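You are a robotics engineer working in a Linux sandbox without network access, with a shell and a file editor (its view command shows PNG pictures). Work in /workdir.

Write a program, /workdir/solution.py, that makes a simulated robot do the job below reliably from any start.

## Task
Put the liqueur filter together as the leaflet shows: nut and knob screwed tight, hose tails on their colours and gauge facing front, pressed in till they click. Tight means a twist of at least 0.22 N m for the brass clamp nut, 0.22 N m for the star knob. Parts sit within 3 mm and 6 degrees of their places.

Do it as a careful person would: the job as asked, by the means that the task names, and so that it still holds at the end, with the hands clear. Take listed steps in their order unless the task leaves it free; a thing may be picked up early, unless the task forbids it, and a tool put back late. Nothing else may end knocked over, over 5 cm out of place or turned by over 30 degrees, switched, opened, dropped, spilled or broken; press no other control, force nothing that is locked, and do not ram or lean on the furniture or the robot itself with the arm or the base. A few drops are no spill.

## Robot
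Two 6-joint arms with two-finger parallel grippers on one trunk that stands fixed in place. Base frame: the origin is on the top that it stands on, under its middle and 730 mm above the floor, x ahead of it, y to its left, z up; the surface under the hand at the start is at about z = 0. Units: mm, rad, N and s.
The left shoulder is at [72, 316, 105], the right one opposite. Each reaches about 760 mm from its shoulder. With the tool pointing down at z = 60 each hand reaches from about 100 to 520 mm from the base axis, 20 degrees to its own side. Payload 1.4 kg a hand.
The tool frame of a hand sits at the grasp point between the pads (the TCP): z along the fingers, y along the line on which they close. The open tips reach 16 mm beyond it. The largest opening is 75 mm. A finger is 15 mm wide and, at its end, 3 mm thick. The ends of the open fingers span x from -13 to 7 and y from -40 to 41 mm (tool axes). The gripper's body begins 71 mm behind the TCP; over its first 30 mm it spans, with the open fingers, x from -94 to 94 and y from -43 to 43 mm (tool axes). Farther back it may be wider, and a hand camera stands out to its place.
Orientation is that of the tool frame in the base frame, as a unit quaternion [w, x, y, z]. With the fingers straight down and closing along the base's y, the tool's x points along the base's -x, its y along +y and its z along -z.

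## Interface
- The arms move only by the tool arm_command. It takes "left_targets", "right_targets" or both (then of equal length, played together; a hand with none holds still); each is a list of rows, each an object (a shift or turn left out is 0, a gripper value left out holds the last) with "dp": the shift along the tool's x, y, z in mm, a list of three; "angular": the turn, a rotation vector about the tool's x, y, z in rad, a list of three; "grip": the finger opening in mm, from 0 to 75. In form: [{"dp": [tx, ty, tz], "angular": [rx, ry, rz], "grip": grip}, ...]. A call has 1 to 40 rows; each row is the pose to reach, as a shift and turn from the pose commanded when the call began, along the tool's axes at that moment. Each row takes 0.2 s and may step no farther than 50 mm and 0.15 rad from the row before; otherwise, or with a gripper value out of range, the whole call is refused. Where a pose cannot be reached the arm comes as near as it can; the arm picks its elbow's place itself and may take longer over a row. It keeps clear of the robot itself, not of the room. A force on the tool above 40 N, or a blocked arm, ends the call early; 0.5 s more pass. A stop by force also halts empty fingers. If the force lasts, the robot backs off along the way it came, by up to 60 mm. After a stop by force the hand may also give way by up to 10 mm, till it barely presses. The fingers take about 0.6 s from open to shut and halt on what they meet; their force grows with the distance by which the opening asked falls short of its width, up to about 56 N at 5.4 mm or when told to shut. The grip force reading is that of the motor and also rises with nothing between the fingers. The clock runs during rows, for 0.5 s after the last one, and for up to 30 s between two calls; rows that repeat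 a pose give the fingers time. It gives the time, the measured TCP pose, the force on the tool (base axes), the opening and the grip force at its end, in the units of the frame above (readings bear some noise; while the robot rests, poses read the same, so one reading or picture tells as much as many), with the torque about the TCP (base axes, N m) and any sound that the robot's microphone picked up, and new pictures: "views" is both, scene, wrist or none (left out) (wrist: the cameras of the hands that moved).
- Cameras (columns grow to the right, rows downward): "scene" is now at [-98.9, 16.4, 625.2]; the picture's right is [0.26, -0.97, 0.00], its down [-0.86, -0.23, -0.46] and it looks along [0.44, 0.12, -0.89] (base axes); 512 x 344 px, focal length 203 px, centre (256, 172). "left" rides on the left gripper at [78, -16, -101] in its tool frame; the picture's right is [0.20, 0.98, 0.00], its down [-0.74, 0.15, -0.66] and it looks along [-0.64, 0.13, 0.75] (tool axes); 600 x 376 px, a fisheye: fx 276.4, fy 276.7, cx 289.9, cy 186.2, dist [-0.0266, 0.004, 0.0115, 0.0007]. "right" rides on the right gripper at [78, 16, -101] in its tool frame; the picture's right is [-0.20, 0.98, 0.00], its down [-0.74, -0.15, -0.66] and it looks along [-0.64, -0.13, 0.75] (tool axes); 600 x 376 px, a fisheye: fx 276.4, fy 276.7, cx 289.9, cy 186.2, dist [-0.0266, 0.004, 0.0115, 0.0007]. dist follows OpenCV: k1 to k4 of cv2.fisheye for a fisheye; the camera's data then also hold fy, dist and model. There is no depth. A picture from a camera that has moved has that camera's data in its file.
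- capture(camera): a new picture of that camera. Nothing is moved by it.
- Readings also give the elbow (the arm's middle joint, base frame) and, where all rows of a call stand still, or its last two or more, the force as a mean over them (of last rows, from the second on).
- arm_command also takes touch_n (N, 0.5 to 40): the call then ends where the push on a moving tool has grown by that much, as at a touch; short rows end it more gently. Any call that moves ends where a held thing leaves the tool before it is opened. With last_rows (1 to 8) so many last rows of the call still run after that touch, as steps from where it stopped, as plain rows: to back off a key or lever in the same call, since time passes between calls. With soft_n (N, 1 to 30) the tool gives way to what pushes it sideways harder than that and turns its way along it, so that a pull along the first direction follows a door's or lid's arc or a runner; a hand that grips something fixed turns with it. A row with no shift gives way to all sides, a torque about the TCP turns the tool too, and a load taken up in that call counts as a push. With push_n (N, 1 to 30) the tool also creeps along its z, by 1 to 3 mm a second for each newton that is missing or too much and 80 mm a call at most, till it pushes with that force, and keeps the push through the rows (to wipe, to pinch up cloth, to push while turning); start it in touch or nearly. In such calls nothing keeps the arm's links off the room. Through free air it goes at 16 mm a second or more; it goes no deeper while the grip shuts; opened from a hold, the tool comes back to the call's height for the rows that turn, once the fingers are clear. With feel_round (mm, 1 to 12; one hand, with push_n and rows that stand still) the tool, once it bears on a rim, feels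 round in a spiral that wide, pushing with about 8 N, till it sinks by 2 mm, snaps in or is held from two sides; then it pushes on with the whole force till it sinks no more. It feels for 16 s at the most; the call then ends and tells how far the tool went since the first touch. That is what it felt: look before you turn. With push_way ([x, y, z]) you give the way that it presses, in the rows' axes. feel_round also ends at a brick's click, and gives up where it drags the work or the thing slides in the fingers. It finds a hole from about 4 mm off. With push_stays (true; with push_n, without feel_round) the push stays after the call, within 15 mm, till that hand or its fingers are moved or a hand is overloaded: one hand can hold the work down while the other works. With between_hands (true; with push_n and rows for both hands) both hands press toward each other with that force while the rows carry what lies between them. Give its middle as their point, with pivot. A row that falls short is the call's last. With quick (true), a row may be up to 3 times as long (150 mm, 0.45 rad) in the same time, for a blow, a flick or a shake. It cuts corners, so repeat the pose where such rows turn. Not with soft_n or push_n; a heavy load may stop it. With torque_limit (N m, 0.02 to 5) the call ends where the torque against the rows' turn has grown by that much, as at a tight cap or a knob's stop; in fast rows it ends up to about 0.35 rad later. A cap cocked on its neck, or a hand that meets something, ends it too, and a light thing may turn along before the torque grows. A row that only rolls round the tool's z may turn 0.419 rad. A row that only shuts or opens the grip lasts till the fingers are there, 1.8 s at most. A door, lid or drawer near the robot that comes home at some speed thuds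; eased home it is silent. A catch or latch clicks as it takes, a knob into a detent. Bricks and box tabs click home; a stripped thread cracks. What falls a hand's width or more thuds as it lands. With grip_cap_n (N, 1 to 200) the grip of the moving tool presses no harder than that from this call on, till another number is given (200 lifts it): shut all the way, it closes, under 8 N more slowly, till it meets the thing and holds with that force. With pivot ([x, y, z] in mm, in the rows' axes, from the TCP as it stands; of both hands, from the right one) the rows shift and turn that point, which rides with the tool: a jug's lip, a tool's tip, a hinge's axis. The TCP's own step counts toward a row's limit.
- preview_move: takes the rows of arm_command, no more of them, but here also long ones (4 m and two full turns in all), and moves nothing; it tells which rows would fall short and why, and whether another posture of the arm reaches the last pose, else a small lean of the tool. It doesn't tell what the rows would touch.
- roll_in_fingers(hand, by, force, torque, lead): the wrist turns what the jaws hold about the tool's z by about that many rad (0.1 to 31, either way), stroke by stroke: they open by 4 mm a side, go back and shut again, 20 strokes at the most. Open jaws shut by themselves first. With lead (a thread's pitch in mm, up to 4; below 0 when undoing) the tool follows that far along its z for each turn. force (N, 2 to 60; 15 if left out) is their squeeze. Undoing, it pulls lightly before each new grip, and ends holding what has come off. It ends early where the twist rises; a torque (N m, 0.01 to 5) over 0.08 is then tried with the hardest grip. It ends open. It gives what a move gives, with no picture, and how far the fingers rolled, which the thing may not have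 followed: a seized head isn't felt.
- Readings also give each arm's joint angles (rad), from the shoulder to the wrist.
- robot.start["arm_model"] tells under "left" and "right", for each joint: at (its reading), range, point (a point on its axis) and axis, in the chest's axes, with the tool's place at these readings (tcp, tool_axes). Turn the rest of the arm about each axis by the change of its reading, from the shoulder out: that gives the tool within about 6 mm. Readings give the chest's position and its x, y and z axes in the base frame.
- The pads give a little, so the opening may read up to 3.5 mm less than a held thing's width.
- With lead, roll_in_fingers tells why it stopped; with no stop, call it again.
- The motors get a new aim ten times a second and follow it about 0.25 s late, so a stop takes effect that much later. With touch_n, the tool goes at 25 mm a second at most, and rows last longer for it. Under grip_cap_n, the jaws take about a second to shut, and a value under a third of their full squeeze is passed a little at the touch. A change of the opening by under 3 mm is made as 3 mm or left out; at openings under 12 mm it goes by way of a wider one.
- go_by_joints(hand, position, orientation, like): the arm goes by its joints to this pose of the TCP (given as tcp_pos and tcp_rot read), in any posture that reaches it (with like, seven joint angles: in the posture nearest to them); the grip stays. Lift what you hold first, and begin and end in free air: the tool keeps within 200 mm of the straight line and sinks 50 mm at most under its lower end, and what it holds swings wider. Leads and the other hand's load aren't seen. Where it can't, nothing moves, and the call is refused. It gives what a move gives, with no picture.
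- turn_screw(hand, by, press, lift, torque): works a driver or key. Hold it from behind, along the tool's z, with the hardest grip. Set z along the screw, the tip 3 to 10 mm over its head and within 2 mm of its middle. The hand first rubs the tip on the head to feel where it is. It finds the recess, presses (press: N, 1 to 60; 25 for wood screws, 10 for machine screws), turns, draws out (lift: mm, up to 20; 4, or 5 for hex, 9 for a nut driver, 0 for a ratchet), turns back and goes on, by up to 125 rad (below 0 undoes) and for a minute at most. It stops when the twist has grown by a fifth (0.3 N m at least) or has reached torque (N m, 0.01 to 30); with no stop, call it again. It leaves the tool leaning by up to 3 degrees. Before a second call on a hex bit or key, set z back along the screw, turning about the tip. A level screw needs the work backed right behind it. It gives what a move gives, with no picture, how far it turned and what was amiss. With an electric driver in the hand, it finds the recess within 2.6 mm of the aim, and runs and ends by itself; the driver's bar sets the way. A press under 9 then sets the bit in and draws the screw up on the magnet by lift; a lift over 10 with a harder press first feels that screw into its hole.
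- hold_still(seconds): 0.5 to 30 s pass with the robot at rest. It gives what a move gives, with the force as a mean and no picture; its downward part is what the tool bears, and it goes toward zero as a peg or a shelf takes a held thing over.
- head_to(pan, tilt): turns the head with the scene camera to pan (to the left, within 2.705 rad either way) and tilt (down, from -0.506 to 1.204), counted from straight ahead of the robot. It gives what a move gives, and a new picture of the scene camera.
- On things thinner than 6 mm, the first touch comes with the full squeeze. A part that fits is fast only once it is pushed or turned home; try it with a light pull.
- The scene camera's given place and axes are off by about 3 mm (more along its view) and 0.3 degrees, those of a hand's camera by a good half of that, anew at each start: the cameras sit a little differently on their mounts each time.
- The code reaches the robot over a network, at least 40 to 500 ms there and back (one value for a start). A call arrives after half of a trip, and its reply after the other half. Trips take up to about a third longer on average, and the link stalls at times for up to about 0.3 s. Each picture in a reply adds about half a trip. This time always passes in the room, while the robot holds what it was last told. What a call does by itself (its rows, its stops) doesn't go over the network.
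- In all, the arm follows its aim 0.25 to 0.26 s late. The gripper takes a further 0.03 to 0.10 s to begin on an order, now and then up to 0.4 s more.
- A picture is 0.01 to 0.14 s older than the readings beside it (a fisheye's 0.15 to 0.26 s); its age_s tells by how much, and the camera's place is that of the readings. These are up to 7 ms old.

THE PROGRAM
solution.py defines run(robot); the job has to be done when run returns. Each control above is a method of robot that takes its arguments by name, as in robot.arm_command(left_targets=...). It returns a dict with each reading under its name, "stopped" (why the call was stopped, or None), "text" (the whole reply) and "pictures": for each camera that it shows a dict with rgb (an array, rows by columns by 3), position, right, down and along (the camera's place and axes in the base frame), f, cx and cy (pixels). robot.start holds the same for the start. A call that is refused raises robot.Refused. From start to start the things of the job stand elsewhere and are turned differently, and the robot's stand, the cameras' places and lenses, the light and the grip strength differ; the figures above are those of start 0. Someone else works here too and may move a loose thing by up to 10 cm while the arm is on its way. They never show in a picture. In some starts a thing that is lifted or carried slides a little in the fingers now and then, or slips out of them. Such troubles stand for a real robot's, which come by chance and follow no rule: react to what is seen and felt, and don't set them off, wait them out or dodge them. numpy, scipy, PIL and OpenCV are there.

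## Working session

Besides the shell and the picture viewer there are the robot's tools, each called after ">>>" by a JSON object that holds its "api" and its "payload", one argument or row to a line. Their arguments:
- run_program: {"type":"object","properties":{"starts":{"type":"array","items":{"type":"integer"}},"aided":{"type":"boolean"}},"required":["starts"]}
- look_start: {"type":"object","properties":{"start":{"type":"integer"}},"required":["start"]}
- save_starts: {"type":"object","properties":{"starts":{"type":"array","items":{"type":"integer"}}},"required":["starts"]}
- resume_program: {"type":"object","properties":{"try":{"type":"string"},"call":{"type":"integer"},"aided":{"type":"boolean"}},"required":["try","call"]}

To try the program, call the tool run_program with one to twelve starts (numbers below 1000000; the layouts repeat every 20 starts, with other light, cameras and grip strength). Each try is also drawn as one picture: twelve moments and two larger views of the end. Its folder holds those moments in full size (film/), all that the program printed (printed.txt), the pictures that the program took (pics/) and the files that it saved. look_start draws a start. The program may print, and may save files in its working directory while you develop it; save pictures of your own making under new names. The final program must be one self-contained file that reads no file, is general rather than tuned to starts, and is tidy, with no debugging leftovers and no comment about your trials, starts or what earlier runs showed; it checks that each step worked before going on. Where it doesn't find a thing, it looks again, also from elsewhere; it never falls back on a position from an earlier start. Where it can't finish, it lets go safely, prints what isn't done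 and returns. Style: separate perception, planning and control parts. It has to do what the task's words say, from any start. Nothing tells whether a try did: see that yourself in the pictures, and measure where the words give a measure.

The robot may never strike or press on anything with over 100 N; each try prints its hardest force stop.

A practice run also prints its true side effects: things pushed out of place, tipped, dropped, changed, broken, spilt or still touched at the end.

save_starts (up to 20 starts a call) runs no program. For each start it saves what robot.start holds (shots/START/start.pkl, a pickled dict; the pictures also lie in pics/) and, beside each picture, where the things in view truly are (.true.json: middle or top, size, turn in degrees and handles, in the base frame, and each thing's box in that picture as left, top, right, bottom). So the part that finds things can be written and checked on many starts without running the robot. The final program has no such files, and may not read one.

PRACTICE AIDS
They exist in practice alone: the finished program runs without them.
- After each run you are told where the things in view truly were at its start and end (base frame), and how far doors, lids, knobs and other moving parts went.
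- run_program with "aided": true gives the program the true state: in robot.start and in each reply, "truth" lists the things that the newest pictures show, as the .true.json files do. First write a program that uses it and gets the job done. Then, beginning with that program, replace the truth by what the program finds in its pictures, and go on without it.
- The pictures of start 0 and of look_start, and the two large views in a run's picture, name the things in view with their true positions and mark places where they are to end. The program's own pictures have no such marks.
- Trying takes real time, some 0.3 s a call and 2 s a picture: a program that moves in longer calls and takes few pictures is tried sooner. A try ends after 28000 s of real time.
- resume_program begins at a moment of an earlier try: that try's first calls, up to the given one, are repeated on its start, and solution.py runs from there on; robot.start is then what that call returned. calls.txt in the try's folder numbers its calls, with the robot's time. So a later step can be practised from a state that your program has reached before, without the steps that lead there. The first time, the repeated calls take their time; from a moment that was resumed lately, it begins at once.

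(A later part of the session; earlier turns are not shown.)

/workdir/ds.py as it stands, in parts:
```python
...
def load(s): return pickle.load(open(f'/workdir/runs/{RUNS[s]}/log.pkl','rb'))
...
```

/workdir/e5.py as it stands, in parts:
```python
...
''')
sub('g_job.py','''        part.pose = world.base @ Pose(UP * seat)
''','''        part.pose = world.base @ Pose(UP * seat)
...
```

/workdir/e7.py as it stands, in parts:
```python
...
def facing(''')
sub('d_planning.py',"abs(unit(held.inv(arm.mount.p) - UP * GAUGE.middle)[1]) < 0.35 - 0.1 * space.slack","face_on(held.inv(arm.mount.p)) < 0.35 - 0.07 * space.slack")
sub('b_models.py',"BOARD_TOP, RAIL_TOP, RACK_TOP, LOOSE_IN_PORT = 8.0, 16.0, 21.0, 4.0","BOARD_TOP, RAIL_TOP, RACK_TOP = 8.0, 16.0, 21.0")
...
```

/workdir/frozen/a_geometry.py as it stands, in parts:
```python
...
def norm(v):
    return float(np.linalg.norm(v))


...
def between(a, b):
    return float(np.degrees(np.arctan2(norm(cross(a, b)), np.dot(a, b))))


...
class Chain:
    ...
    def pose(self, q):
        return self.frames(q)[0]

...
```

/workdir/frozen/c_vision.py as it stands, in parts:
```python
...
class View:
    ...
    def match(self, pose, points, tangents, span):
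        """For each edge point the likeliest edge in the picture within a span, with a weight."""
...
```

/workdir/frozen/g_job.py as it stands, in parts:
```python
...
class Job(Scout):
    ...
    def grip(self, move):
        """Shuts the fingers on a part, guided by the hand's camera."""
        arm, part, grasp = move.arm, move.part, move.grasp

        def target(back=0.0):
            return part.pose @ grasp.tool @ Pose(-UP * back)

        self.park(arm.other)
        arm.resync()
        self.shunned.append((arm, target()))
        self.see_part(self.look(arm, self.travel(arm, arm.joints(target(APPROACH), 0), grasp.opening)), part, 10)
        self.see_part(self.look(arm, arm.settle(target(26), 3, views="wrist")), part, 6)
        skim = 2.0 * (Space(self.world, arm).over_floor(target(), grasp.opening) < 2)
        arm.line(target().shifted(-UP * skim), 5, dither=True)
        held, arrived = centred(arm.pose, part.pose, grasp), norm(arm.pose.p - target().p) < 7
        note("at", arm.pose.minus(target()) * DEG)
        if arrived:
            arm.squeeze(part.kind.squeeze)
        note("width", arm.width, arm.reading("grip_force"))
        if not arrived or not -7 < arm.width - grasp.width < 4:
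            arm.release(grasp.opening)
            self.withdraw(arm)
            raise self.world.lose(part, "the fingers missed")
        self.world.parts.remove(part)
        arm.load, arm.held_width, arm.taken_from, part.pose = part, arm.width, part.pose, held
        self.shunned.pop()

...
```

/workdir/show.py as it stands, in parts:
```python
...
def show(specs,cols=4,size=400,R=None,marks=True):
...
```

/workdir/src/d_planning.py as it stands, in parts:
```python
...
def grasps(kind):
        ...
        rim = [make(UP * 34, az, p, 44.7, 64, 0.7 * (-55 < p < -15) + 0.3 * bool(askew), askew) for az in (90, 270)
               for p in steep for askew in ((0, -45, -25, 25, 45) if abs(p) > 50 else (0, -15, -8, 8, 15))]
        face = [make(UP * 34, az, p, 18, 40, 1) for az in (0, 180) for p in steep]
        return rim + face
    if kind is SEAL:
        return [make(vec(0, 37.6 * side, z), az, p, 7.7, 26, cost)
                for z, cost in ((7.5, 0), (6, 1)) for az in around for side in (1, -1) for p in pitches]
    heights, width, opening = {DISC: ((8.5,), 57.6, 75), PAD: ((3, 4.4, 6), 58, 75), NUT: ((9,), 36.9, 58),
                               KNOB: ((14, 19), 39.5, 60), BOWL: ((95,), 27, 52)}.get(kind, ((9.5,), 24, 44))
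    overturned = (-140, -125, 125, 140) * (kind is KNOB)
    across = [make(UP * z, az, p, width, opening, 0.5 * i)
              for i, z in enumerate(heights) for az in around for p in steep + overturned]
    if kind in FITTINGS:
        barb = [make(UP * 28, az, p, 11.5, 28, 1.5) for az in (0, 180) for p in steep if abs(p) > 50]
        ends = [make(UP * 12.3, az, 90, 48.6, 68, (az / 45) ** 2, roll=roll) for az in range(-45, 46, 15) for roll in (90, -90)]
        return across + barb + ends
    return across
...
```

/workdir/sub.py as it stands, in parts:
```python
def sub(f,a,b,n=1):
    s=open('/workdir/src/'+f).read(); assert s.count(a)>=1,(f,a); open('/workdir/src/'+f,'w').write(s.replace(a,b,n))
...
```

```bash
cd /workdir && cat > t76.py <<'EOF'
import glob,re,numpy as np
for d in sorted(glob.glob('runs/04[789]_*')+glob.glob('runs/05[016]_*')):
    out=[]; cur=[]
    for l in open(d+'/log.txt'):
        m=re.match(r'\s*\d+ press (\d+) \[([^\]]*)\] \[([^\]]*)\]',l)
        if m: cur.append((int(m[1]),np.array(m[2].split(),float),np.array(m[3].split(','),float)))
        elif cur and 'HEARD' not in l:
            f,o,F=cur[-1]; p=cur[max(len(cur)-2,0)]; out.append('%s%d(%.1f z%.1f)'%('X' if 'TROUBLE' in l else '',f,np.hypot(*p[1][:2]),p[1][2])); cur=[]
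    print(d[5:],*out)
EOF
python3 t76.py; python3 show.py 056s365:76,78,79,81 4 400; grep -n "load\|base " runs/056_start365/log.txt | awk '$2>=530 && $2<=540'
```

```text
047_start260
047_start264 22(1.8 z-3.1) 17(2.4 z1.3) 17(2.3 z2.8)
047_start265 31(3.6 z-4.0) 17(0.8 z2.0) 17(0.4 z2.0)
047_start273 27(3.9 z-3.4) 22(1.8 z0.2) 22(1.3 z1.4)
047_start276 27(4.2 z-3.5) 22(0.6 z1.1) 22(1.5 z0.2)
047_start279 27(3.4 z-2.0) 12(1.4 z5.8) 22(2.7 z-1.0)
048_start280 27(2.7 z-1.1)
048_start283 27(3.9 z-4.2) X35(2.5 z-1.3) X35(2.5 z-2.2) 17(1.2 z3.1) 17(1.5 z3.9)
048_start286 22(1.3 z-1.5) 17(1.9 z2.7) 17(3.1 z2.5)
048_start287 27(3.2 z-3.5)
048_start289 27(1.8 z-3.9) 22(3.3 z-2.2) 17(3.1 z3.0)
048_start294 22(2.5 z-2.4) 22(3.4 z1.0) 17(0.7 z2.8)
049_start300 22(3.1 z-3.4) 17(0.4 z2.1) 17(0.7 z2.8)
049_start307 22(2.2 z-2.8) 17(3.9 z1.3) 22(0.9 z2.1)
049_start308 22(2.9 z-0.6) 22(1.7 z1.2) 17(1.5 z2.7)
049_start309 22(2.0 z-2.8) 22(3.0 z1.1) 17(1.6 z2.7)
049_start312 22(1.9 z-1.9) 12(0.7 z5.7) 22(1.6 z1.2)
049_start318 27(2.1 z-4.9) 22(2.3 z0.2) 17(1.1 z3.0)
050_start321 17(1.3 z-1.9) 17(1.7 z2.2) 17(1.4 z1.7)
050_start322 27(2.6 z-2.1) 17(2.3 z-0.1) 22(0.7 z0.9)
050_start330 22(3.5 z-3.0) 17(0.6 z2.8) 22(0.2 z1.3)
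050_start331 27(3.8 z-2.5) 22(3.2 z-1.7) 22(0.9 z-2.1)
050_start335 22(3.1 z-0.9) 17(1.4 z2.8) 17(1.3 z2.9)
050_start337 22(1.1 z-2.2) 17(0.6 z3.7) 17(2.1 z4.6)
051_start340 22(2.7 z-0.9) 17(0.9 z3.5) 17(0.7 z2.1)
051_start345 31(4.8 z-5.0) 17(1.8 z3.0) 22(2.2 z2.5)
051_start347 27(3.6 z-4.0) 31(5.1 z-5.6) 22(1.5 z0.4)
051_start348 27(2.1 z-2.7) 17(2.0 z1.2) 22(2.1 z0.2)
051_start352 27(3.4 z-3.7) 17(1.0 z3.4) 22(1.0 z1.1)
051_start358 27(1.9 z-5.1) 22(2.0 z0.1) 17(1.0 z2.5)
056_start1003 22(1.3 z-2.5) 22(3.0 z2.1) 17(1.8 z3.4)
056_start364 27(1.5 z-1.8) 17(2.2 z1.4) 17(0.3 z2.8)
056_start365 17(1.8 z-1.0) X35(3.8 z-1.6) X35(2.0 z-1.8) 17(2.4 z2.1) 22(2.1 z1.4)
056_start379 22(3.0 z-1.7) 12(0.4 z4.2) 17(1.5 z4.1)
056_start383 27(3.7 z-4.3) 17(0.5 z3.6) 22(1.6 z0.9)
056_start403 22(3.2 z-3.1) 17(1.5 z2.4) 17(1.0 z3.6)
195:  538 load 0.85 0.73 [ 0.9  0.5 -2.1 -0.2 -0.8  0. ] #83
```

View /workdir/v/a.png

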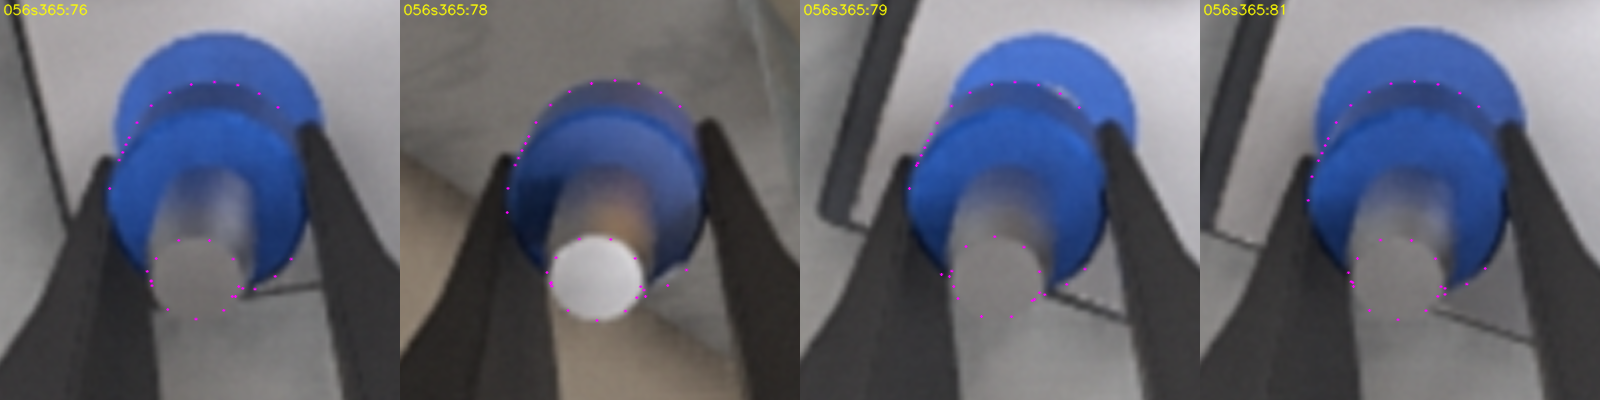

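```bash
cd /workdir && python3 - <<'EOF'
from sub import *
sub('d_planning.py','((9.5,), 24, 44)','((11,), 24, 44)')
sub('g_job.py','norm(arm.pose.p - target().p) < 7','norm(arm.pose.p - target().p) < 10')
import glob,re
n=0
for d in sorted(glob.glob('runs/0[345]*')):
    try: L=open(d+'/log.txt').read().split('\n')
    except: continue
    full=sum('STEP' in l for l in L); n+=sum(' width ' in l for l in L)
    for i,l in enumerate(L):
        if 'left the tool' in l:
            step=[x for x in L[:i] if 'STEP' in x][-1]; f=next((x for x in L[i:] if ' found ' in x and '[(' in x),''); 
            print(d[5:],step[11:40].split('t=')[0],'|',f[13:75])
print(n)
EOF
sed -n '/^@dataclass(eq=False)/,$p' src/b_models.py | cut -c1-170
```

```text
036_start0 3 lay in the seal  | eal [(([315.8, -77.3,  16.4]), 1)]
036_start0 6 stack drain disc 2  | rain disc [(([374.2, 405.4,  12.3]), 1)]
036_start0 6 stack drain disc 2  | rain disc [(([374.2, 405.4,  12.3]), 1)]
036_start13 5 stack filter pad 1  | 
036_start13 5 stack filter pad 1  | 
037_start13 10 put on the clamp nut  | lamp nut [(([285.9,  84.6,  12.6]), 0)]
037_start13 10 put on the clamp nut  | lamp nut [(([285.9,  84.6,  12.6]), 0)]
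037_start9 6 stack filter pad 2  | 
042_start104 1 draw the base near  | 
042_start105 15 press in the gauge  | auge [(([430.9, -84.7,   1.4]), 90)]
043_start203 4 stack filter pad 1  | 
043_start210 4 stack filter pad 1  | 
043_start210 4 stack filter pad 1  | 
044_start211 6 stack filter pad 2  | 
044_start211 6 stack filter pad 2  | 
044_start214 4 stack filter pad 1  | 
044_start214 8 stack filter pad 3  | 
044_start215 4 stack filter pad 1  | owl [(([ 428.4, -505.3,   57.9]), 0)]
044_start215 6 stack filter pad 2  | owl [(([ 428.4, -505.3,   57.9]), 0)]
044_start217 12 put on the bowl  | owl [(([167.2, 166.1,  61.6]), 12)]
044_start217 12 put on the bowl  | owl [(([167.2, 166.1,  61.6]), 12)]
046_start245 2 lay in the seal  | eal [(([ 395.3, -239.4,   13.8]), 0)]
046_start245 8 stack filter pad 3  | ilter pad [(([304.1, 134.4,   6.6]), 9)]
046_start245 8 stack filter pad 3  | ilter pad [(([304.1, 134.4,   6.6]), 9)]
046_start247 4 stack filter pad 1  | ilter pad [(([253. , -14.3,  45.7]), 0)]
046_start247 8 stack filter pad 3  | ilter pad [(([253. , -14.3,  45.7]), 0)]
046_start247 8 stack filter pad 3  | ilter pad [(([253. , -14.3,  45.7]), 0)]
047_start260 4 stack filter pad 1  | 
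047_start276 6 stack filter pad 2  | ilter pad [(([ 370.7, -143.3,   72.7]), 44)]
047_start276 6 stack filter pad 2  | ilter pad [(([ 370.7, -143.3,   72.7]), 44)]
048_start287 12 put on the bowl  | owl [(([ 445.2, -454.3,   55.3]), 0)]
048_start287 12 put on the bowl  | owl [(([ 445.2, -454.3,   55.3]), 0)]
049_start307 15 press in the gauge  | auge [(([283.4,  -8.2,  56.8]), 0)]
050_start321 3 stack drain disc 1  | rain disc [(([354.1, 294.6,   9.8]), 8)]
050_start321 12 put on the bowl  | owl [(([ 386.8, -183.2,   54. ]), 0)]
050_start321 12 put on the bowl  | owl [(([ 386.8, -183.2,   54. ]), 0)]
050_start322 2 lay in the seal  | eal [(([ 344.8, -366.3,   17.8]), 0)]
050_start322 2 lay in the seal  | eal [(([ 344.8, -366.3,   17.8]), 0)]
050_start322 10 put on the clamp nut  | lamp nut [(([222.2,  97.3,  16.7]), 0)]
050_start322 10 put on the clamp nut  | lamp nut [(([222.2,  97.3,  16.7]), 0)]
050_start330 1 draw the base near  | owl [(([ 481.1, -289. ,   55. ]), 0)]
050_start330 4 stack filter pad 1  | owl [(([ 481.1, -289. ,   55. ]), 0)]
050_start330 4 stack filter pad 1  | owl [(([ 481.1, -289. ,   55. ]), 0)]
051_start358 12 put on the bowl  | owl [(([ 438.1, -425.3,   60.6]), 0)]
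051_start358 12 put on the bowl  | owl [(([ 438.1, -425.3,   60.6]), 0)]
056_start364 1 draw the base near  | ellow tail [(([ 240.1, -288.6,   20.5]), 87)]
801
@dataclass(eq=False)
class Kind:
    """A sort of part: its shape, the coloured spot by which it is found, and how it may rest."""

    name: str
    shape: Shape
    colours: tuple
    radii: tuple
    middle: float
    rests: list
    count: int = 1
    round: bool = True
    support: float = 0.6
    squeeze: float = 30.0
    lies: tuple = (np.eye(3),)
    tilts: tuple = ()

    @cached_property
    def falls(self):
        """The poses on the bare table in which it may come to rest after a fall."""
        turns = [spin(UP, yaw) @ spin(EY, tilt) for tilt in self.tilts for yaw in range(0, 360 if tilt < 180 else 60, 15)]
        return [Pose(-UP * (self.shape.hull @ R[2]).min(), R) for R in turns + [rest.R for rest in self.rests]]


@dataclass(eq=False)
class Part:
    """A part and where it is: in the base frame, or in the tool frame while a hand holds it."""

    kind: Kind
    pose: Pose
    mounted: bool = False
    sure: bool = True

    @property
    def middle(self):
        return self.pose(self.kind.shape.ball[0])


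BOARD_TOP, RAIL_TOP, RACK_TOP = 8.0, 16.0, 21.0
SIDEWAYS = spin(EY, 90)
TAIL_RESTS = upright(RACK_TOP) + lying(16)
GAUGE_RESTS = upright(RACK_TOP, range(0, 360, 30)) + lying(14, (90, 270)) + lying(20, (45, 135, 225, 315))
GAUGE_RESTS += lying(23, (0, 180))
BOWL_RESTS = upright(6) + [Pose(UP * 6, spin(UP, yaw) @ spin(EY, 10)) for yaw in range(0, 360, 60)]

BASE = base_shape()
DISC_BOARD, BOWL_BOARD = Shape().block(109, 135, 0, BOARD_TOP, 8), Shape().block(135, 130, 0, BOARD_TOP, 8)
BOARD_FIXTURES = [(Shape().block(15, 90, BOARD_TOP, RACK_TOP - 0.5), Pose((-85, 0, 0)))]
PLATE = Shape().block(36, 100, 0, 10)
PLATES = [(PLATE, Pose((60, y, 0))) for y in (300, -300)]
NECK = Shape(1.0).tube(14, DECK + 93, DECK + 110, 6).tube(3.9, DECK + 110, ROD_TOP)
SEAL = Kind("seal", Shape().tube(41.5, 0, 5, 33.8, colour="red"), ("red",), (32, 43), 3, upright(RAIL_TOP),
            squeeze=10, tilts=(20, 40, 60))
DISC = Kind("drain disc", Shape().tube(28.8, 0, 9.8, 8.8, colour="teal"), ("teal",), (9, 29), 5, upright(5), 4,
            tilts=(22, 45, 68, 90))
PAD = Kind("filter pad", Shape().tube(29, 0, 4, 9, colour="light"), ("white",), (10, 28), 2, upright(RAIL_TOP), 3,
           squeeze=14, tilts=(22, 45, 68))
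NUT = Kind("clamp nut", Shape(2.0).tube(18.45, 0, 14, 6.6, colour="gold"), ("gold",), (0, 18), 7, upright(6),
           tilts=(45, 90))
KNOB = Kind("star knob", knob_shape(), ("dark",), (0, 19), 18, upright(6, (0, 15, 30, 45)), round=False,
            tilts=(60, 90, 135, 180))
BOWL = Kind("bowl", bowl_shape(), (), (), 105, BOWL_RESTS, support=0.38, tilts=(93,))
BLUE = Kind("blue tail", tail_shape("blue"), ("blue",), (0, 12), 8, TAIL_RESTS, support=0.52, lies=(SIDEWAYS,))
YELLOW = Kind("yellow tail", tail_shape("yellow"), ("yellow",), (0, 12), 8, TAIL_RESTS, support=0.52, lies=(SIDEWAYS,))
GAUGE = Kind("gauge", gauge_shape(), ("dark", "white"), (0, 17), 36.8, GAUGE_RESTS, round=False,
             lies=(spin(EX, 90), spin(EX, -90), spin(EY, 69), spin(EY, -69)))
FITTINGS = (GAUGE, BLUE, YELLOW)
LOOSE_IN_PORT = {GAUGE: UP * 1.0, BLUE: UP * 4.0, YELLOW: UP * 4.0}
KINDS = (SEAL, DISC, PAD, NUT, KNOB, BOWL, BLUE, YELLOW, GAUGE)
```

```bash
cd /workdir && cat t51.py; cat t_flip.py; sed -n '/^def plausibility/,/^def refit/p;/^def rested/,/^def find_base/p' src/c_vision.py | head -190
```

```text
import devrun,re,glob; from devrun import *
def ridged(v,pose):
    z=9.8*(pose.inv(v.pose.p)[2]>5)
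    pts=np.vstack([circle(r,z,60) for r in np.arange(12,25.1,.5)]); ok=v.shows(pose(pts)); pts=pts[ok]
    px,n=v.outline(pose,pts,unit(np.cross(UP,pts))); c,r=px.round().astype(int).T
    g=np.stack([G[r,c].mean(-1) for G in v.gradients],1)
    return np.abs((g*n).sum(1)).mean()/np.abs(np.cross(g,n)).mean()
R={}
for d in sorted(glob.glob('runs/04[2-6]*')):
    K=load_kept(d)[:125]; L=open(d+'/log.txt').read().split('\n')
    for l in L:
        if (' see ' in l) and '#' in l:
            i=int(l.split('#')[1].split()[0])
            if i>=len(K): break
            X=K[i][5]; nm,p=X['items'][0]
            if nm in('drain disc','filter pad'):
                v=kept_view(K[i]); R.setdefault((nm,norm(p.p-v.pose.p)>175),[]).append(ridged(v,p.shifted(-UP*5.8*(nm[0]=='f'))))
np.set_printoptions(precision=2)
for k,v in R.items(): print(k,len(v),np.sort(v)[:5],np.median(v),np.sort(v)[-5:])
import sys; from sim import *
import sim as SM
RUNS=['046_start240','046_start245','046_start247','046_start249','046_start253','044_start217','044_start212','044_start215']
def case(kind,tilts,seed):
    r=np.random.default_rng(seed); job,_=sim('runs/'+RUNS[seed%len(RUNS)],2,last=0); w=job.world
    order=[SEAL,PAD,DISC,NUT,BOWL,KNOB]; gone=order[:order.index(kind)] if kind in order else order
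    part=w.loose(kind)[0]; w.parts=[p for p in w.parts if p.kind not in gone and p.kind is not kind]
    if BOWL in gone: w.parts.append(Part(BOWL,w.base@Pose(UP*BOWL_SEAT),True))
    elif DISC in gone: w.parts+=[Part(DISC,w.base@Pose(UP*z),True) for z in (52,66,80,94)]
    if KNOB in gone: w.parts.append(Part(KNOB,w.base@Pose(UP*KNOB_SEAT),True))
    while True:
        p=flat(part.pose.p+(w.base.p-part.pose.p)*r.uniform(0,1))+flat(r.normal(size=3)*50)
        R=spin(UP,r.uniform(0,360))@(spin(EY,r.choice(tilts)) if tilts else kind.lies[r.integers(len(kind.lies))])
        P=Pose(p-flat(R@kind.shape.ball[0]),R); H=P(kind.shape.hull); fl=w.floor(H); P=P.shifted(UP*(fl-H[:,2]).max())
        if 60<p[0]<470 and p[1]>w.wall+70 and np.ptp(fl)==0 and all(s.gap(a.inv(P(kind.shape.skin)))>1 for s,a in w.things()+w.fixtures): break
    part.pose=P; w.parts.append(part); LOG.clear(); t=time.time()
    goal={BOWL:rod_goal(BOWL_SEAT,4),KNOB:rod_goal(KNOB_SEAT,THREAD_TRAVEL,70),NUT:rod_goal(NUT_SEAT+10,6),DISC:stack_goal(DISC,52)}.get(kind) or port_goal(kind)
    try: job.fetch(kind,goal); ok='ok'
    except Trouble as e: ok=str(e)[:28]
    return ok=='ok','%d %s az%d t%d %s %s %.0fs'%(seed,p[:2].round(),wrap(heading(P.axis)),P.tilt,ok,[' '.join(l.split(']')[1].split()[:3]+l.split()[-1:]) for l in LOG if 'plan' in l],time.time()-t)
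if __name__=='__main__':
    kind=globals()[sys.argv[1]]; tilts=eval(sys.argv[2]); n=0; S=eval(sys.argv[3])
    for seed in S:
        ok,s=case(kind,tilts,seed); n+=ok
        if not ok or len(sys.argv)>4: print(s.replace("'",""),flush=True)
    print(kind.name,tilts,n,'of',len(S))
def plausibility(kind, pose):
    """Less than one for a part that would hang in the air on its side."""
    return 1.0 if pose.tilt < 20 else float(np.interp(pose(kind.shape.hull)[:, 2].min(), (11, 17), (1, 0.8)))


def refit(view, kind, pose, sigma, reach=6, axes=np.eye(3)):
def rested(view, kind, pose, floor):
    """A part's pose, moved along the line of sight up out of what it lies on or, for a fitting, onto the rack."""
    middle, points = pose(UP * kind.middle), pose(kind.shape.hull)
    lowest = points[:, 2].min()
    lift = max(np.quantile(floor(points[points[:, 2] < lowest + 1.5], 0.1), 0.7) - lowest, 0)
    if kind in FITTINGS and pose.tilt < 15 and pose.p[2] < RACK_TOP + 10:
        lift = RACK_TOP - pose.p[2]
    return pose.shifted((view.pose.p - middle) * lift / (view.pose.p[2] - middle[2]))


def best_fits(view, kind, guesses, reach=3):
    """The best of some guesses at a part's pose, each of which may be off by a reach in mm."""
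    scale = view.focal[0] / norm(guesses[0].p - view.pose.p)
    sigma = spread(8, 4, 6 if len(guesses) < 5 else 12, 12)
    if kind.colours and reach < 8:
        matches = np.array([view.agreement(kind, guess) for guess in guesses])
        guesses = [guesses[i] for i in np.argsort(-matches)[:18] if matches[i] > 0.3]
    slid = sorted((view.slide(kind.shape, guess, int(2 + reach * scale), 1 + int(scale)) for guess in guesses),
                  key=lambda trial: -trial[0])
    spans = (5, 4, 3, 3, 2, 2) if scale > 1 else (3, 2, 2, 2)
    fits = [judge(view, kind, view.fit(kind.shape, pose, sigma, spans)) for _, pose in slid[:4 if reach < 8 else 10]]
    for fit in fits:
        fit.score *= plausibility(kind, fit.pose)
    return sorted((fit for fit in fits if fit.score), key=lambda fit: -fit.score)[:1 if kind.round else 2]


def find_parts(view, kind, things, near=None, reach=130, rests=None, floor=0.0):
    """The parts of a kind that a picture shows apart from the known things, the surest first."""
    most, z = kind.count + 6, floor + (SPOT_HEIGHT if kind.colours else 110)
    rests = [rest.shifted(UP * floor) for rest in rests or kind.rests]
    if near is not None and kind.colours:
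        near = view.at_height(unit(near - view.pose.p), z)
    rays = [ray for colour in kind.colours for ray in colour_spots(view, colour, kind.radii, z, near, reach, most)]
    found = []
    for ray in rays if kind.colours else neck_spots(view, near, reach):
        spot = view.at_height(ray, z)
        if spot[0] < TABLE_REACH and all(shape.distance(at.inv(spot[None]))[0] > 2 for shape, at in things):
            guesses = along_ray(view, ray, rests, UP * kind.middle)
            guesses += along_ray(view, ray, [rest for rest in rests if kind is GAUGE and rest.tilt < 10], UP * 52)
            found += best_fits(view, kind, guesses)
    return sorted((fit for fit in found if not overlaps(kind, fit.pose, things)), key=lambda fit: -fit.score)


def overlaps(kind, pose, things):
    """Whether a part at a pose would take up the room of a known thing."""
    points = pose(kind.shape.skin)
    middle, radius = pose(kind.shape.ball[0]), kind.shape.ball[1]
    for shape, at in things:
        if norm(at(shape.ball[0]) - middle) < shape.ball[1] + radius:
            if (shape.distance(at.inv(points)) < 1).mean() > 0.2 or norm(flat(at(shape.ball[0]) - middle)) < 18:
                return True
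    return False


def changes(before, after, within):
    """Sight rays to where two views from one place differ within an area, apart from what their outlines cover."""
    lights = [np.log(cv2.GaussianBlur(view.rgb.astype(np.float32), (0, 0), 0.8) + 15) for view in (before, after)]
    changed = (np.abs(lights[1] - lights[0]).max(-1) > 0.12).astype(np.float32)
    for points in before.outlines + after.outlines:
        outline = cv2.convexHull(after.project(points).round().astype(np.int32))
        cv2.fillConvexPoly(changed, outline, 0)
        cv2.polylines(changed, [outline], True, 0, 5)
    blobs = (cv2.GaussianBlur(changed, (0, 0), 2) > 0.4).astype(np.uint8)
    _, _, stats, middles = cv2.connectedComponentsWithStats(blobs)
    rays = [after.rays(middles[i]) for i in 1 + np.argsort(-stats[1:, 4]) if stats[i, 4] > 12]
    places = [after.at_height(ray, SPOT_HEIGHT) for ray in rays]
    return [ray for ray, place in zip(rays, places) if place[0] < TABLE_REACH + 30 and within(place)]


def guesses_after_fall(views, kind, things, base, head, rays):
    """Poses in which a part may have come to rest, also on the base and along some sight rays of the head."""
    fits = []
    for view in views:
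        if kind.colours:
            fits += find_parts(view, kind, things, rests=kind.falls)
            fits += find_parts(view, kind, things, base(UP * DECK), 110, kind.falls, DECK)
        for ray in rays:
            over_base = BASE.distance(base.inv(head.at_height(ray, DECK + 10)[None]))[0] < 20
            for floor in (0, DECK)[:1 + over_base]:
                guesses = along_ray(head, ray, [fall.shifted(UP * floor) for fall in kind.falls], kind.shape.ball[0])
                if view.framed(view.project(guesses[0].p)):
                    fits += [fit for fit in best_fits(view, kind, guesses, 18) if not overlaps(kind, fit.pose, things)]
    if kind in FITTINGS:
        seats = [base @ Pose(port + LOOSE_IN_PORT[kind], spin(UP, yaw)) for port in PORTS.values()
                 for yaw in range(0, 1 if kind.round else 180, 20)]
        fits += [track(view, Part(kind, seat), seat) for view in views for seat in seats if not overlaps(kind, seat, things)]
    return [fit for fit in fits if fit.score]


def find_hanging(views, kind, base):
    """The disc or pad that has caught on one of the rod's shoulders, level or tipped; or None."""
    leans = [(0, 0)] + list(product((14, 28), range(0, 360, 45)))
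    guesses = [base @ Pose(UP * (z - tilt / 6), spin(UP, yaw) @ spin(EY, tilt))
               for z in (SLEEVE_TOP, THREAD_TOP) for tilt, yaw in leans]
    views = [view.hidden_by(BASE, base) for view in views]
    guesses.sort(key=lambda guess: -sum(view.slide(kind.shape, guess, 4, 1)[0] for view in views))
    fits = [refit(view, kind, guess, spread(2, 2, 7, 7), 4) for view in views for guess in guesses[:4]]
    note("hanging", [(round(fit.score, 2), round(fit.support, 2), base.inv(fit.pose.p), round(fit.pose.tilt)) for fit in fits])
    best = max(fits, key=lambda fit: fit.score, default=None)
    return Part(kind, squared(kind, best.pose)) if best and best.score > 0.55 else None


def inventory(views, kind, things, count, table, guesses=(), doubts=()):
    """Up to so many parts of a kind on the table that several views bear out and that are none of the known things.

    The guesses are tried besides the usual resting poses. Places in doubt count for less.
    """
    proposals = [*guesses, *(fit for view in views for fit in find_parts(view, kind, things))]
    tried, rated = [], []
    for pose in (fit.pose for fit in sorted(proposals, key=lambda fit: -fit.score)):
        middle = pose(kind.shape.ball[0])
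        if not table.within(middle) or any(norm(middle - p) < 12 and between(pose.axis, axis) < 25 for p, axis in tried):
            continue
        tried.append((middle, pose.axis))
        votes = []
        for view in views:
            scale = view.focal[0] / norm(middle - view.pose.p)
            share = view.shows(pose(kind.shape.hull[::5])).mean()
            if scale > 0.5 and share > 0.6:
                votes.append((track(view, Part(kind, pose), pose, 7, kind not in FITTINGS), (scale * share) ** 2, view))
        total = sum(weight for _, weight, _ in votes)
        rating = sum(fit.score * weight for fit, weight, _ in votes) / (total + 0.25)
        rating *= 0.7 ** sum(norm(middle - place) < 15 for place in doubts)
        note("rate", kind.name, middle, round(pose.tilt), rating, len(votes))
        if rating > 0.3:
            best, _, view = max(votes, key=lambda vote: vote[0].score * vote[1] ** 0.3)
            rated.append((rating, rested(view, kind, best.pose, table.floor)))
    parts = []
    for rating, pose in sorted(rated, key=lambda option: -option[0]):
        if len(parts) < count and not overlaps(kind, pose, [(kind.shape, part.pose) for part in parts]):
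            parts.append(Part(kind, squared(kind, facing(views, kind, pose)), sure=rating > 0.55))
    return parts


def find_boards(views, parts):
    """The shapes and poses of the two wooden boards, on which most of the parts lie."""
    seen = sum(view.sees() for view in views)
    wood = sum(view.from_above(view.colours["wood"], BOARD_TOP, CELL) * view.sees() for view in views)
    wood, points = wood / np.maximum(seen, 1), table_grid(0, CELL)
    distance, angle = offsets_around(215, CELL)
    options = []
    for shape in (DISC_BOARD, BOWL_BOARD):
        half_x, half_y, _ = shape.hull.max(0)
        scores, yaws = [], np.arange(-20, 21, 2)
        for yaw in np.radians(yaws):
            out = np.maximum(distance * np.abs(np.cos(angle - yaw)) - half_x, distance * np.abs(np.sin(angle - yaw)) - half_y)
            inside, outside = (out < 0) & (out > -20), (out > 0) & (out < 20)
            scores.append(cv2.filter2D(wood, -1, inside / inside.sum() - outside / outside.sum()))
        fields = np.dstack([points, yaws[np.argmax(scores, 0)], np.max(scores, 0)])
        options.append([(found[4] + 0.04 * sum(norm(flat(part.middle - found[:3])) < 150 for part in parts),
                         shape, Pose(found[:3], spin(UP, found[3])))
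                        for found in peaks(fields[..., 4], fields, 25, 0.15, None, 0, 6)])
    pairs = [pair for pair in product(*options) if norm(pair[0][2].p - pair[1][2].p) > 240]
    note("boards", [[(round(float(o[0]), 2), *o[2].p[:2].astype(int).tolist()) for o in own[:3]] for own in options])
    return [board[1:] for board in max(pairs, key=lambda pair: pair[0][0] + pair[1][0], default=())]


def find_base(view, shape, last=None):
```

```bash
cd /workdir && (export OMP_NUM_THREADS=1; timeout 500 python3 t_flip.py KNOB "[180]" "range(10)" v > /tmp/k.txt 2>&1 & timeout 500 python3 t51.py 2>&1 | tail -5; wait); cut -c1-170 /tmp/k.txt; sed -n '/^def facing/,/^def plausibility/p' src/c_vision.py; ls v | head -50 | tr '\n' ' '; grep -l "drop" runs/*/solution.py | head -20 | tr '\n' ' '
```

```text
  return np.abs((g*n).sum(1)).mean()/np.abs(np.cross(g,n)).mean()
('drain disc', True) 35 [2.58 2.72 3.2  3.6  3.72] 5.2756172853037056 [7.04 7.11 7.16 7.53 8.1 ]
('drain disc', False) 34 [2.87 3.05 3.84 3.92 4.23] 5.618104543896365 [8.01 8.13 8.22 8.39 9.2 ]
('filter pad', True) 32 [0.59 0.71 0.77 0.77 0.77] 0.9939302410182681 [1.22 1.45 1.46 1.48 2.32]
('filter pad', False) 31 [0.64 0.64 0.65 0.68 0.71] 0.9077911110262493 [1.36 1.5  1.7  1.95 2.04]
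0 [205. 224.] az-125 t180 no hand can take the star kn [] 51s
1 [310.  18.] az-139 t180 ok [right 7.70 (140, table, left 1.31 (48, direct] 29s
2 [ 344. -150.] az37 t180 no hand can take the star kn [] 58s
3 [315. 227.] az-38 t180 ok [right 9.95 (140, table, left 3.54 (-40, table, right 0.19 (20, direct] 83s
4 [187.   4.] az-140 t180 no hand can take the star kn [] 47s
5 [130. 347.] az143 t180 no hand can take the star kn [] 52s
6 [263. 291.] az-53 t180 no hand can take the star kn [] 56s
7 [254. -35.] az168 t180 no hand can take the star kn [] 55s
8 [169. 213.] az-46 t180 no hand can take the star kn [] 49s
def facing(views, kind, pose):
    """The pose or, for the gauge, its half turn: whichever has the dial where views of its front or back show it."""
    flipped = pose @ Pose(R=spin(UP, 180))
    views = [view for view in views if kind is GAUGE and face_on(pose.inv(view.pose.p)) > 0.24]
    lead = sum(view.agreement(kind, flipped) - view.agreement(kind, pose) for view in views)
    return flipped if lead > 0.15 else pose


def plausibility(kind, pose):
a.png b.png persist.pkl s0.png sc0.png sc1.png w.png runs/045_start220/solution.py runs/045_start224/solution.py runs/045_start227/solution.py runs/045_start229/solution.py runs/052_start1003/solution.py runs/052_start1019/solution.py 
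```

```bash
cd /workdir && grep -hE "TRUE (fell|drop)|DROP|fell" runs/04[01345]*/log.txt runs/03[89]*/log.txt | cut -c1-120 | head -40; sed -n '/^def drops/,$p' devrun.py | tail -12 | cut -c1-260; ls runs/00*/pics | head -30 | tr '\n' ' '
```

```text
  137    TRUE fell DISC [402.0, 342.0, 15.0] tilt 156
  217    TRUE fell KNOB [205.0, 345.0, 21.0] tilt 0
  415    TRUE fell NUT [209.0, 435.0, 15.0] tilt 0
  530    TRUE fell PAD [284.0, 432.0, 18.0] tilt 0
  627    TRUE fell BOWL [395.0, -250.0, 60.0] tilt 0
  915    TRUE fell DISC [423.0, 162.0, 5.0] tilt 0
  186    TRUE fell DISC [343.0, 145.0, 11.0] tilt 12
  287    TRUE fell KNOB [504.0, -41.0, 13.0] tilt 0
  420    TRUE fell NUT [270.0, 37.0, 47.0] tilt 0
  526    TRUE fell PAD [301.0, -21.0, 10.0] tilt 18
  526    TRUE fell PAD [461.0, -14.0, 10.0] tilt 162
  622    TRUE fell BOWL [351.0, -12.0, 46.0] tilt 112
 1076    TRUE fell DISC [296.0, 139.0, 16.0] tilt 174
 1465    TRUE fell KNOB [257.0, 197.0, 21.0] tilt 180
  228    TRUE fell DISC [438.0, 32.0, 9.0] tilt 9
  320    TRUE fell KNOB [302.0, 71.0, 21.0] tilt 0
  579    TRUE fell NUT [244.0, -12.0, 47.0] tilt 0
  755    TRUE fell PAD [358.0, 63.0, 10.0] tilt 0
  973    TRUE fell BOWL [473.0, -219.0, 39.0] tilt 93
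 1147    TRUE fell DISC [493.0, -45.0, 5.0] tilt 180
  190    TRUE fell DISC [370.0, 6.0, 5.0] tilt 0
  271    TRUE fell KNOB [270.0, 212.0, 21.0] tilt 180
  505    TRUE fell NUT [199.0, 48.0, 57.0] tilt 90
  597    TRUE fell PAD [238.0, -4.0, 9.0] tilt 15
  685    TRUE fell BOWL [461.0, 125.0, 38.0] tilt 93
                was=w.loose; w.loose=lambda k:[p for p in was(k) if p not in others]
                try: held.append(job.fetch(kind,goal))
                finally: del w.loose
            ok=job.attempt('again '+n,again); res.append(n+(':ok' if ok else ':FAIL'))
            if ok:
                arm=held[0][0]; tell('held',kind,arm.pose(arm.load.middle)); job.attempt('down '+n,lambda:arm.load and job.put_down(arm,*job.refuges(arm)))
            else:
                job.finish()
        job.finish(); note('END','t=%.1f'%job.link.readings['t'])
    except BaseException: note('CRASH',traceback.format_exc())
    builtins.print=said
    open('trace.txt','w').write('\n'.join(TRACE)+'\n'); open('log.txt','w').write('\n'.join(LOG)+'\n'); pickle.dump(CKS,open('cks.pkl','wb')); dump_kept(); print(' '.join(res))grep: runs/03[89]*/log.txt: No such file or directory
ls: cannot access 'runs/00*/pics': No such file or directory
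```

```bash
cd /workdir && for f in runs/045*/log.txt; do echo $f; grep -A14 -E "fell DISC.*tilt 1[5-8][0-9]" $f | grep -E "fell| see " | cut -c1-110; done; ls runs | head -3
```

```text
runs/045_start220/log.txt
  137    TRUE fell DISC [402.0, 342.0, 15.0] tilt 156
  150 see drain disc 0.84 0.81 1.00 [-2.8  0.3  3.   0.  -0.7  0.1] #23
  154 see drain disc 0.81 0.77 1.00 [-0.3 -0.   0.2  0.   0.3 -0. ] #24
  184 see drain disc 0.89 0.82 1.00 [ 0.6  0.2 -0.8  0.   0.6  0. ] #27
runs/045_start224/log.txt
 1076    TRUE fell DISC [296.0, 139.0, 16.0] tilt 174
 1096 see drain disc 0.00 0.37 1.00 [ 5.8 11.7 -4.2 -0.   0.1 -0. ] #120
runs/045_start227/log.txt
 1147    TRUE fell DISC [493.0, -45.0, 5.0] tilt 180
 1162 see drain disc 0.94 0.90 1.00 [-1.3  1.9  2.7 -0.1 -0.  -0. ] #129
 1166 see drain disc 0.91 0.86 1.00 [ 0.7  0.1  0.3 -0.   0.1 -0. ] #130
 1194 see drain disc 0.93 0.89 1.00 [ 0.9  0.7 -2.6  0.2  0.3 -0. ] #133
runs/045_start229/log.txt
003_start0
004_start0
005_start0
```

```bash
cd /workdir && cat > t77.py <<'EOF'
from show import *
show('045s227:129,130,133+045s224:120+045s220:23,24',6,260,marks=False)
import glob
# biggest view of the leaflet
im=cv2.imread('runs/052_start1003/pics/478_left.png')
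print(glob.glob('v/*'),glob.glob('runs/003_start0/*'))
EOF
python3 t77.py; ls runs/*/pics -d | head -3
```

```text
runs/046_start240/pics
runs/046_start244/pics
runs/046_start245/picsTraceback (most recent call last):
  File "/workdir/t77.py", line 2, in <module>
    show('045s227:129,130,133+045s224:120+045s220:23,24',6,260,marks=False)
    ~~~~^^^^^^^^^^^^^^^^^^^^^^^^^^^^^^^^^^^^^^^^^^^^^^^^^^^^^^^^^^^^^^^^^^^
  File "/workdir/show.py", line 15, in show
    sheet(ims,min(cols,len(ims)),'/workdir/v/a.png')
    ~~~~~^^^^^^^^^^^^^^^^^^^^^^^^^^^^^^^^^^^^^^^^^^^
  File "/workdir/dev.py", line 88, in sheet
    while len(ims)%cols: ims.append(ims[0]*0)
          ~~~~~~~~^~~~~
ZeroDivisionError: integer modulo by zero
```

View /workdir/v/a.png

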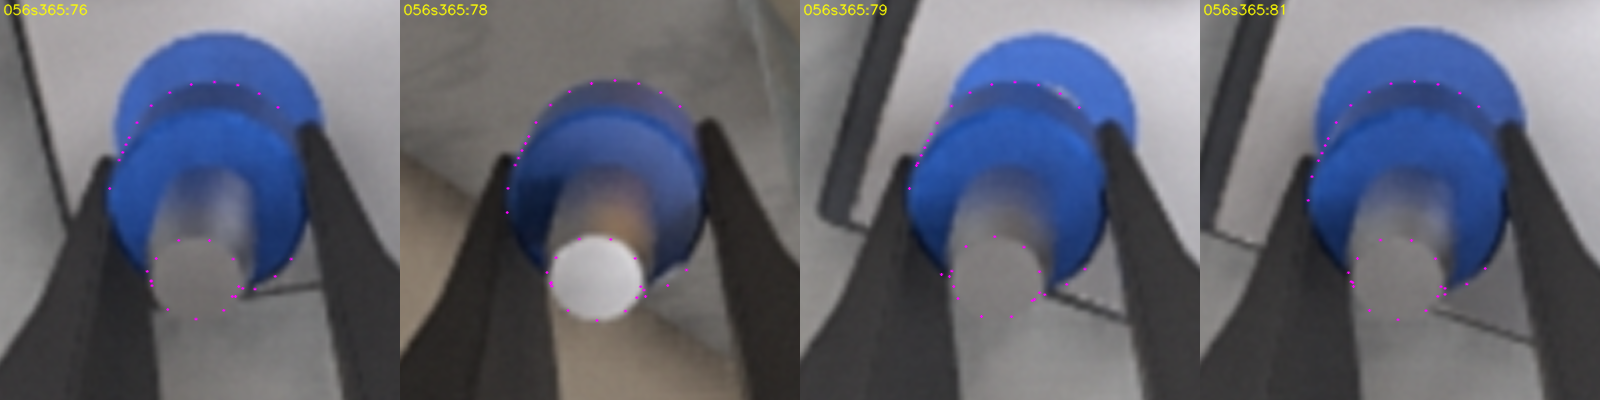

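```bash
cd /workdir && ls runs/045_start227 runs/045_start220; cat > t78.py <<'EOF'
from devrun import *
import glob,json
best=[]
for f in glob.glob('runs/05[016]*/pics/*_[lr]*.json'):
    j=json.load(open(f)); p=vec(*j['position']); a=vec(*j['along']); t=vec(570,p[1],130)
    if between(a,t-p)<48 and abs(p[1])<150: best.append((norm(t-p),f))
best.sort(); print(best[:6])
ims=[cv2.resize(cv2.imread(f[:-4]+'png')[::-1,::-1],(780,489),interpolation=cv2.INTER_CUBIC) for _,f in best[:16:4]]
cv2.imwrite('v/a.png',np.vstack([np.hstack(ims[:2]),np.hstack(ims[2:])]))
EOF
python3 t78.py
```

```text
runs/045_start220:
calls.txt
cks.pkl
film.png
log.txt
printed.txt
solution.py
trace.txt

runs/045_start227:
calls.txt
cks.pkl
film.png
log.txt
printed.txt
solution.py
trace.txt
[(264.73329975656634, 'runs/051_start348/pics/090_right.json'), (267.5429685116019, 'runs/051_start348/pics/132_right.json'), (268.25040540509906, 'runs/051_start348/pics/087_right.json'), (270.2400784487749, 'runs/051_start348/pics/085_right.json'), (274.96363395911106, 'runs/051_start347/pics/108_right.json'), (277.88619972931366, 'runs/051_start348/pics/127_right.json')]
```

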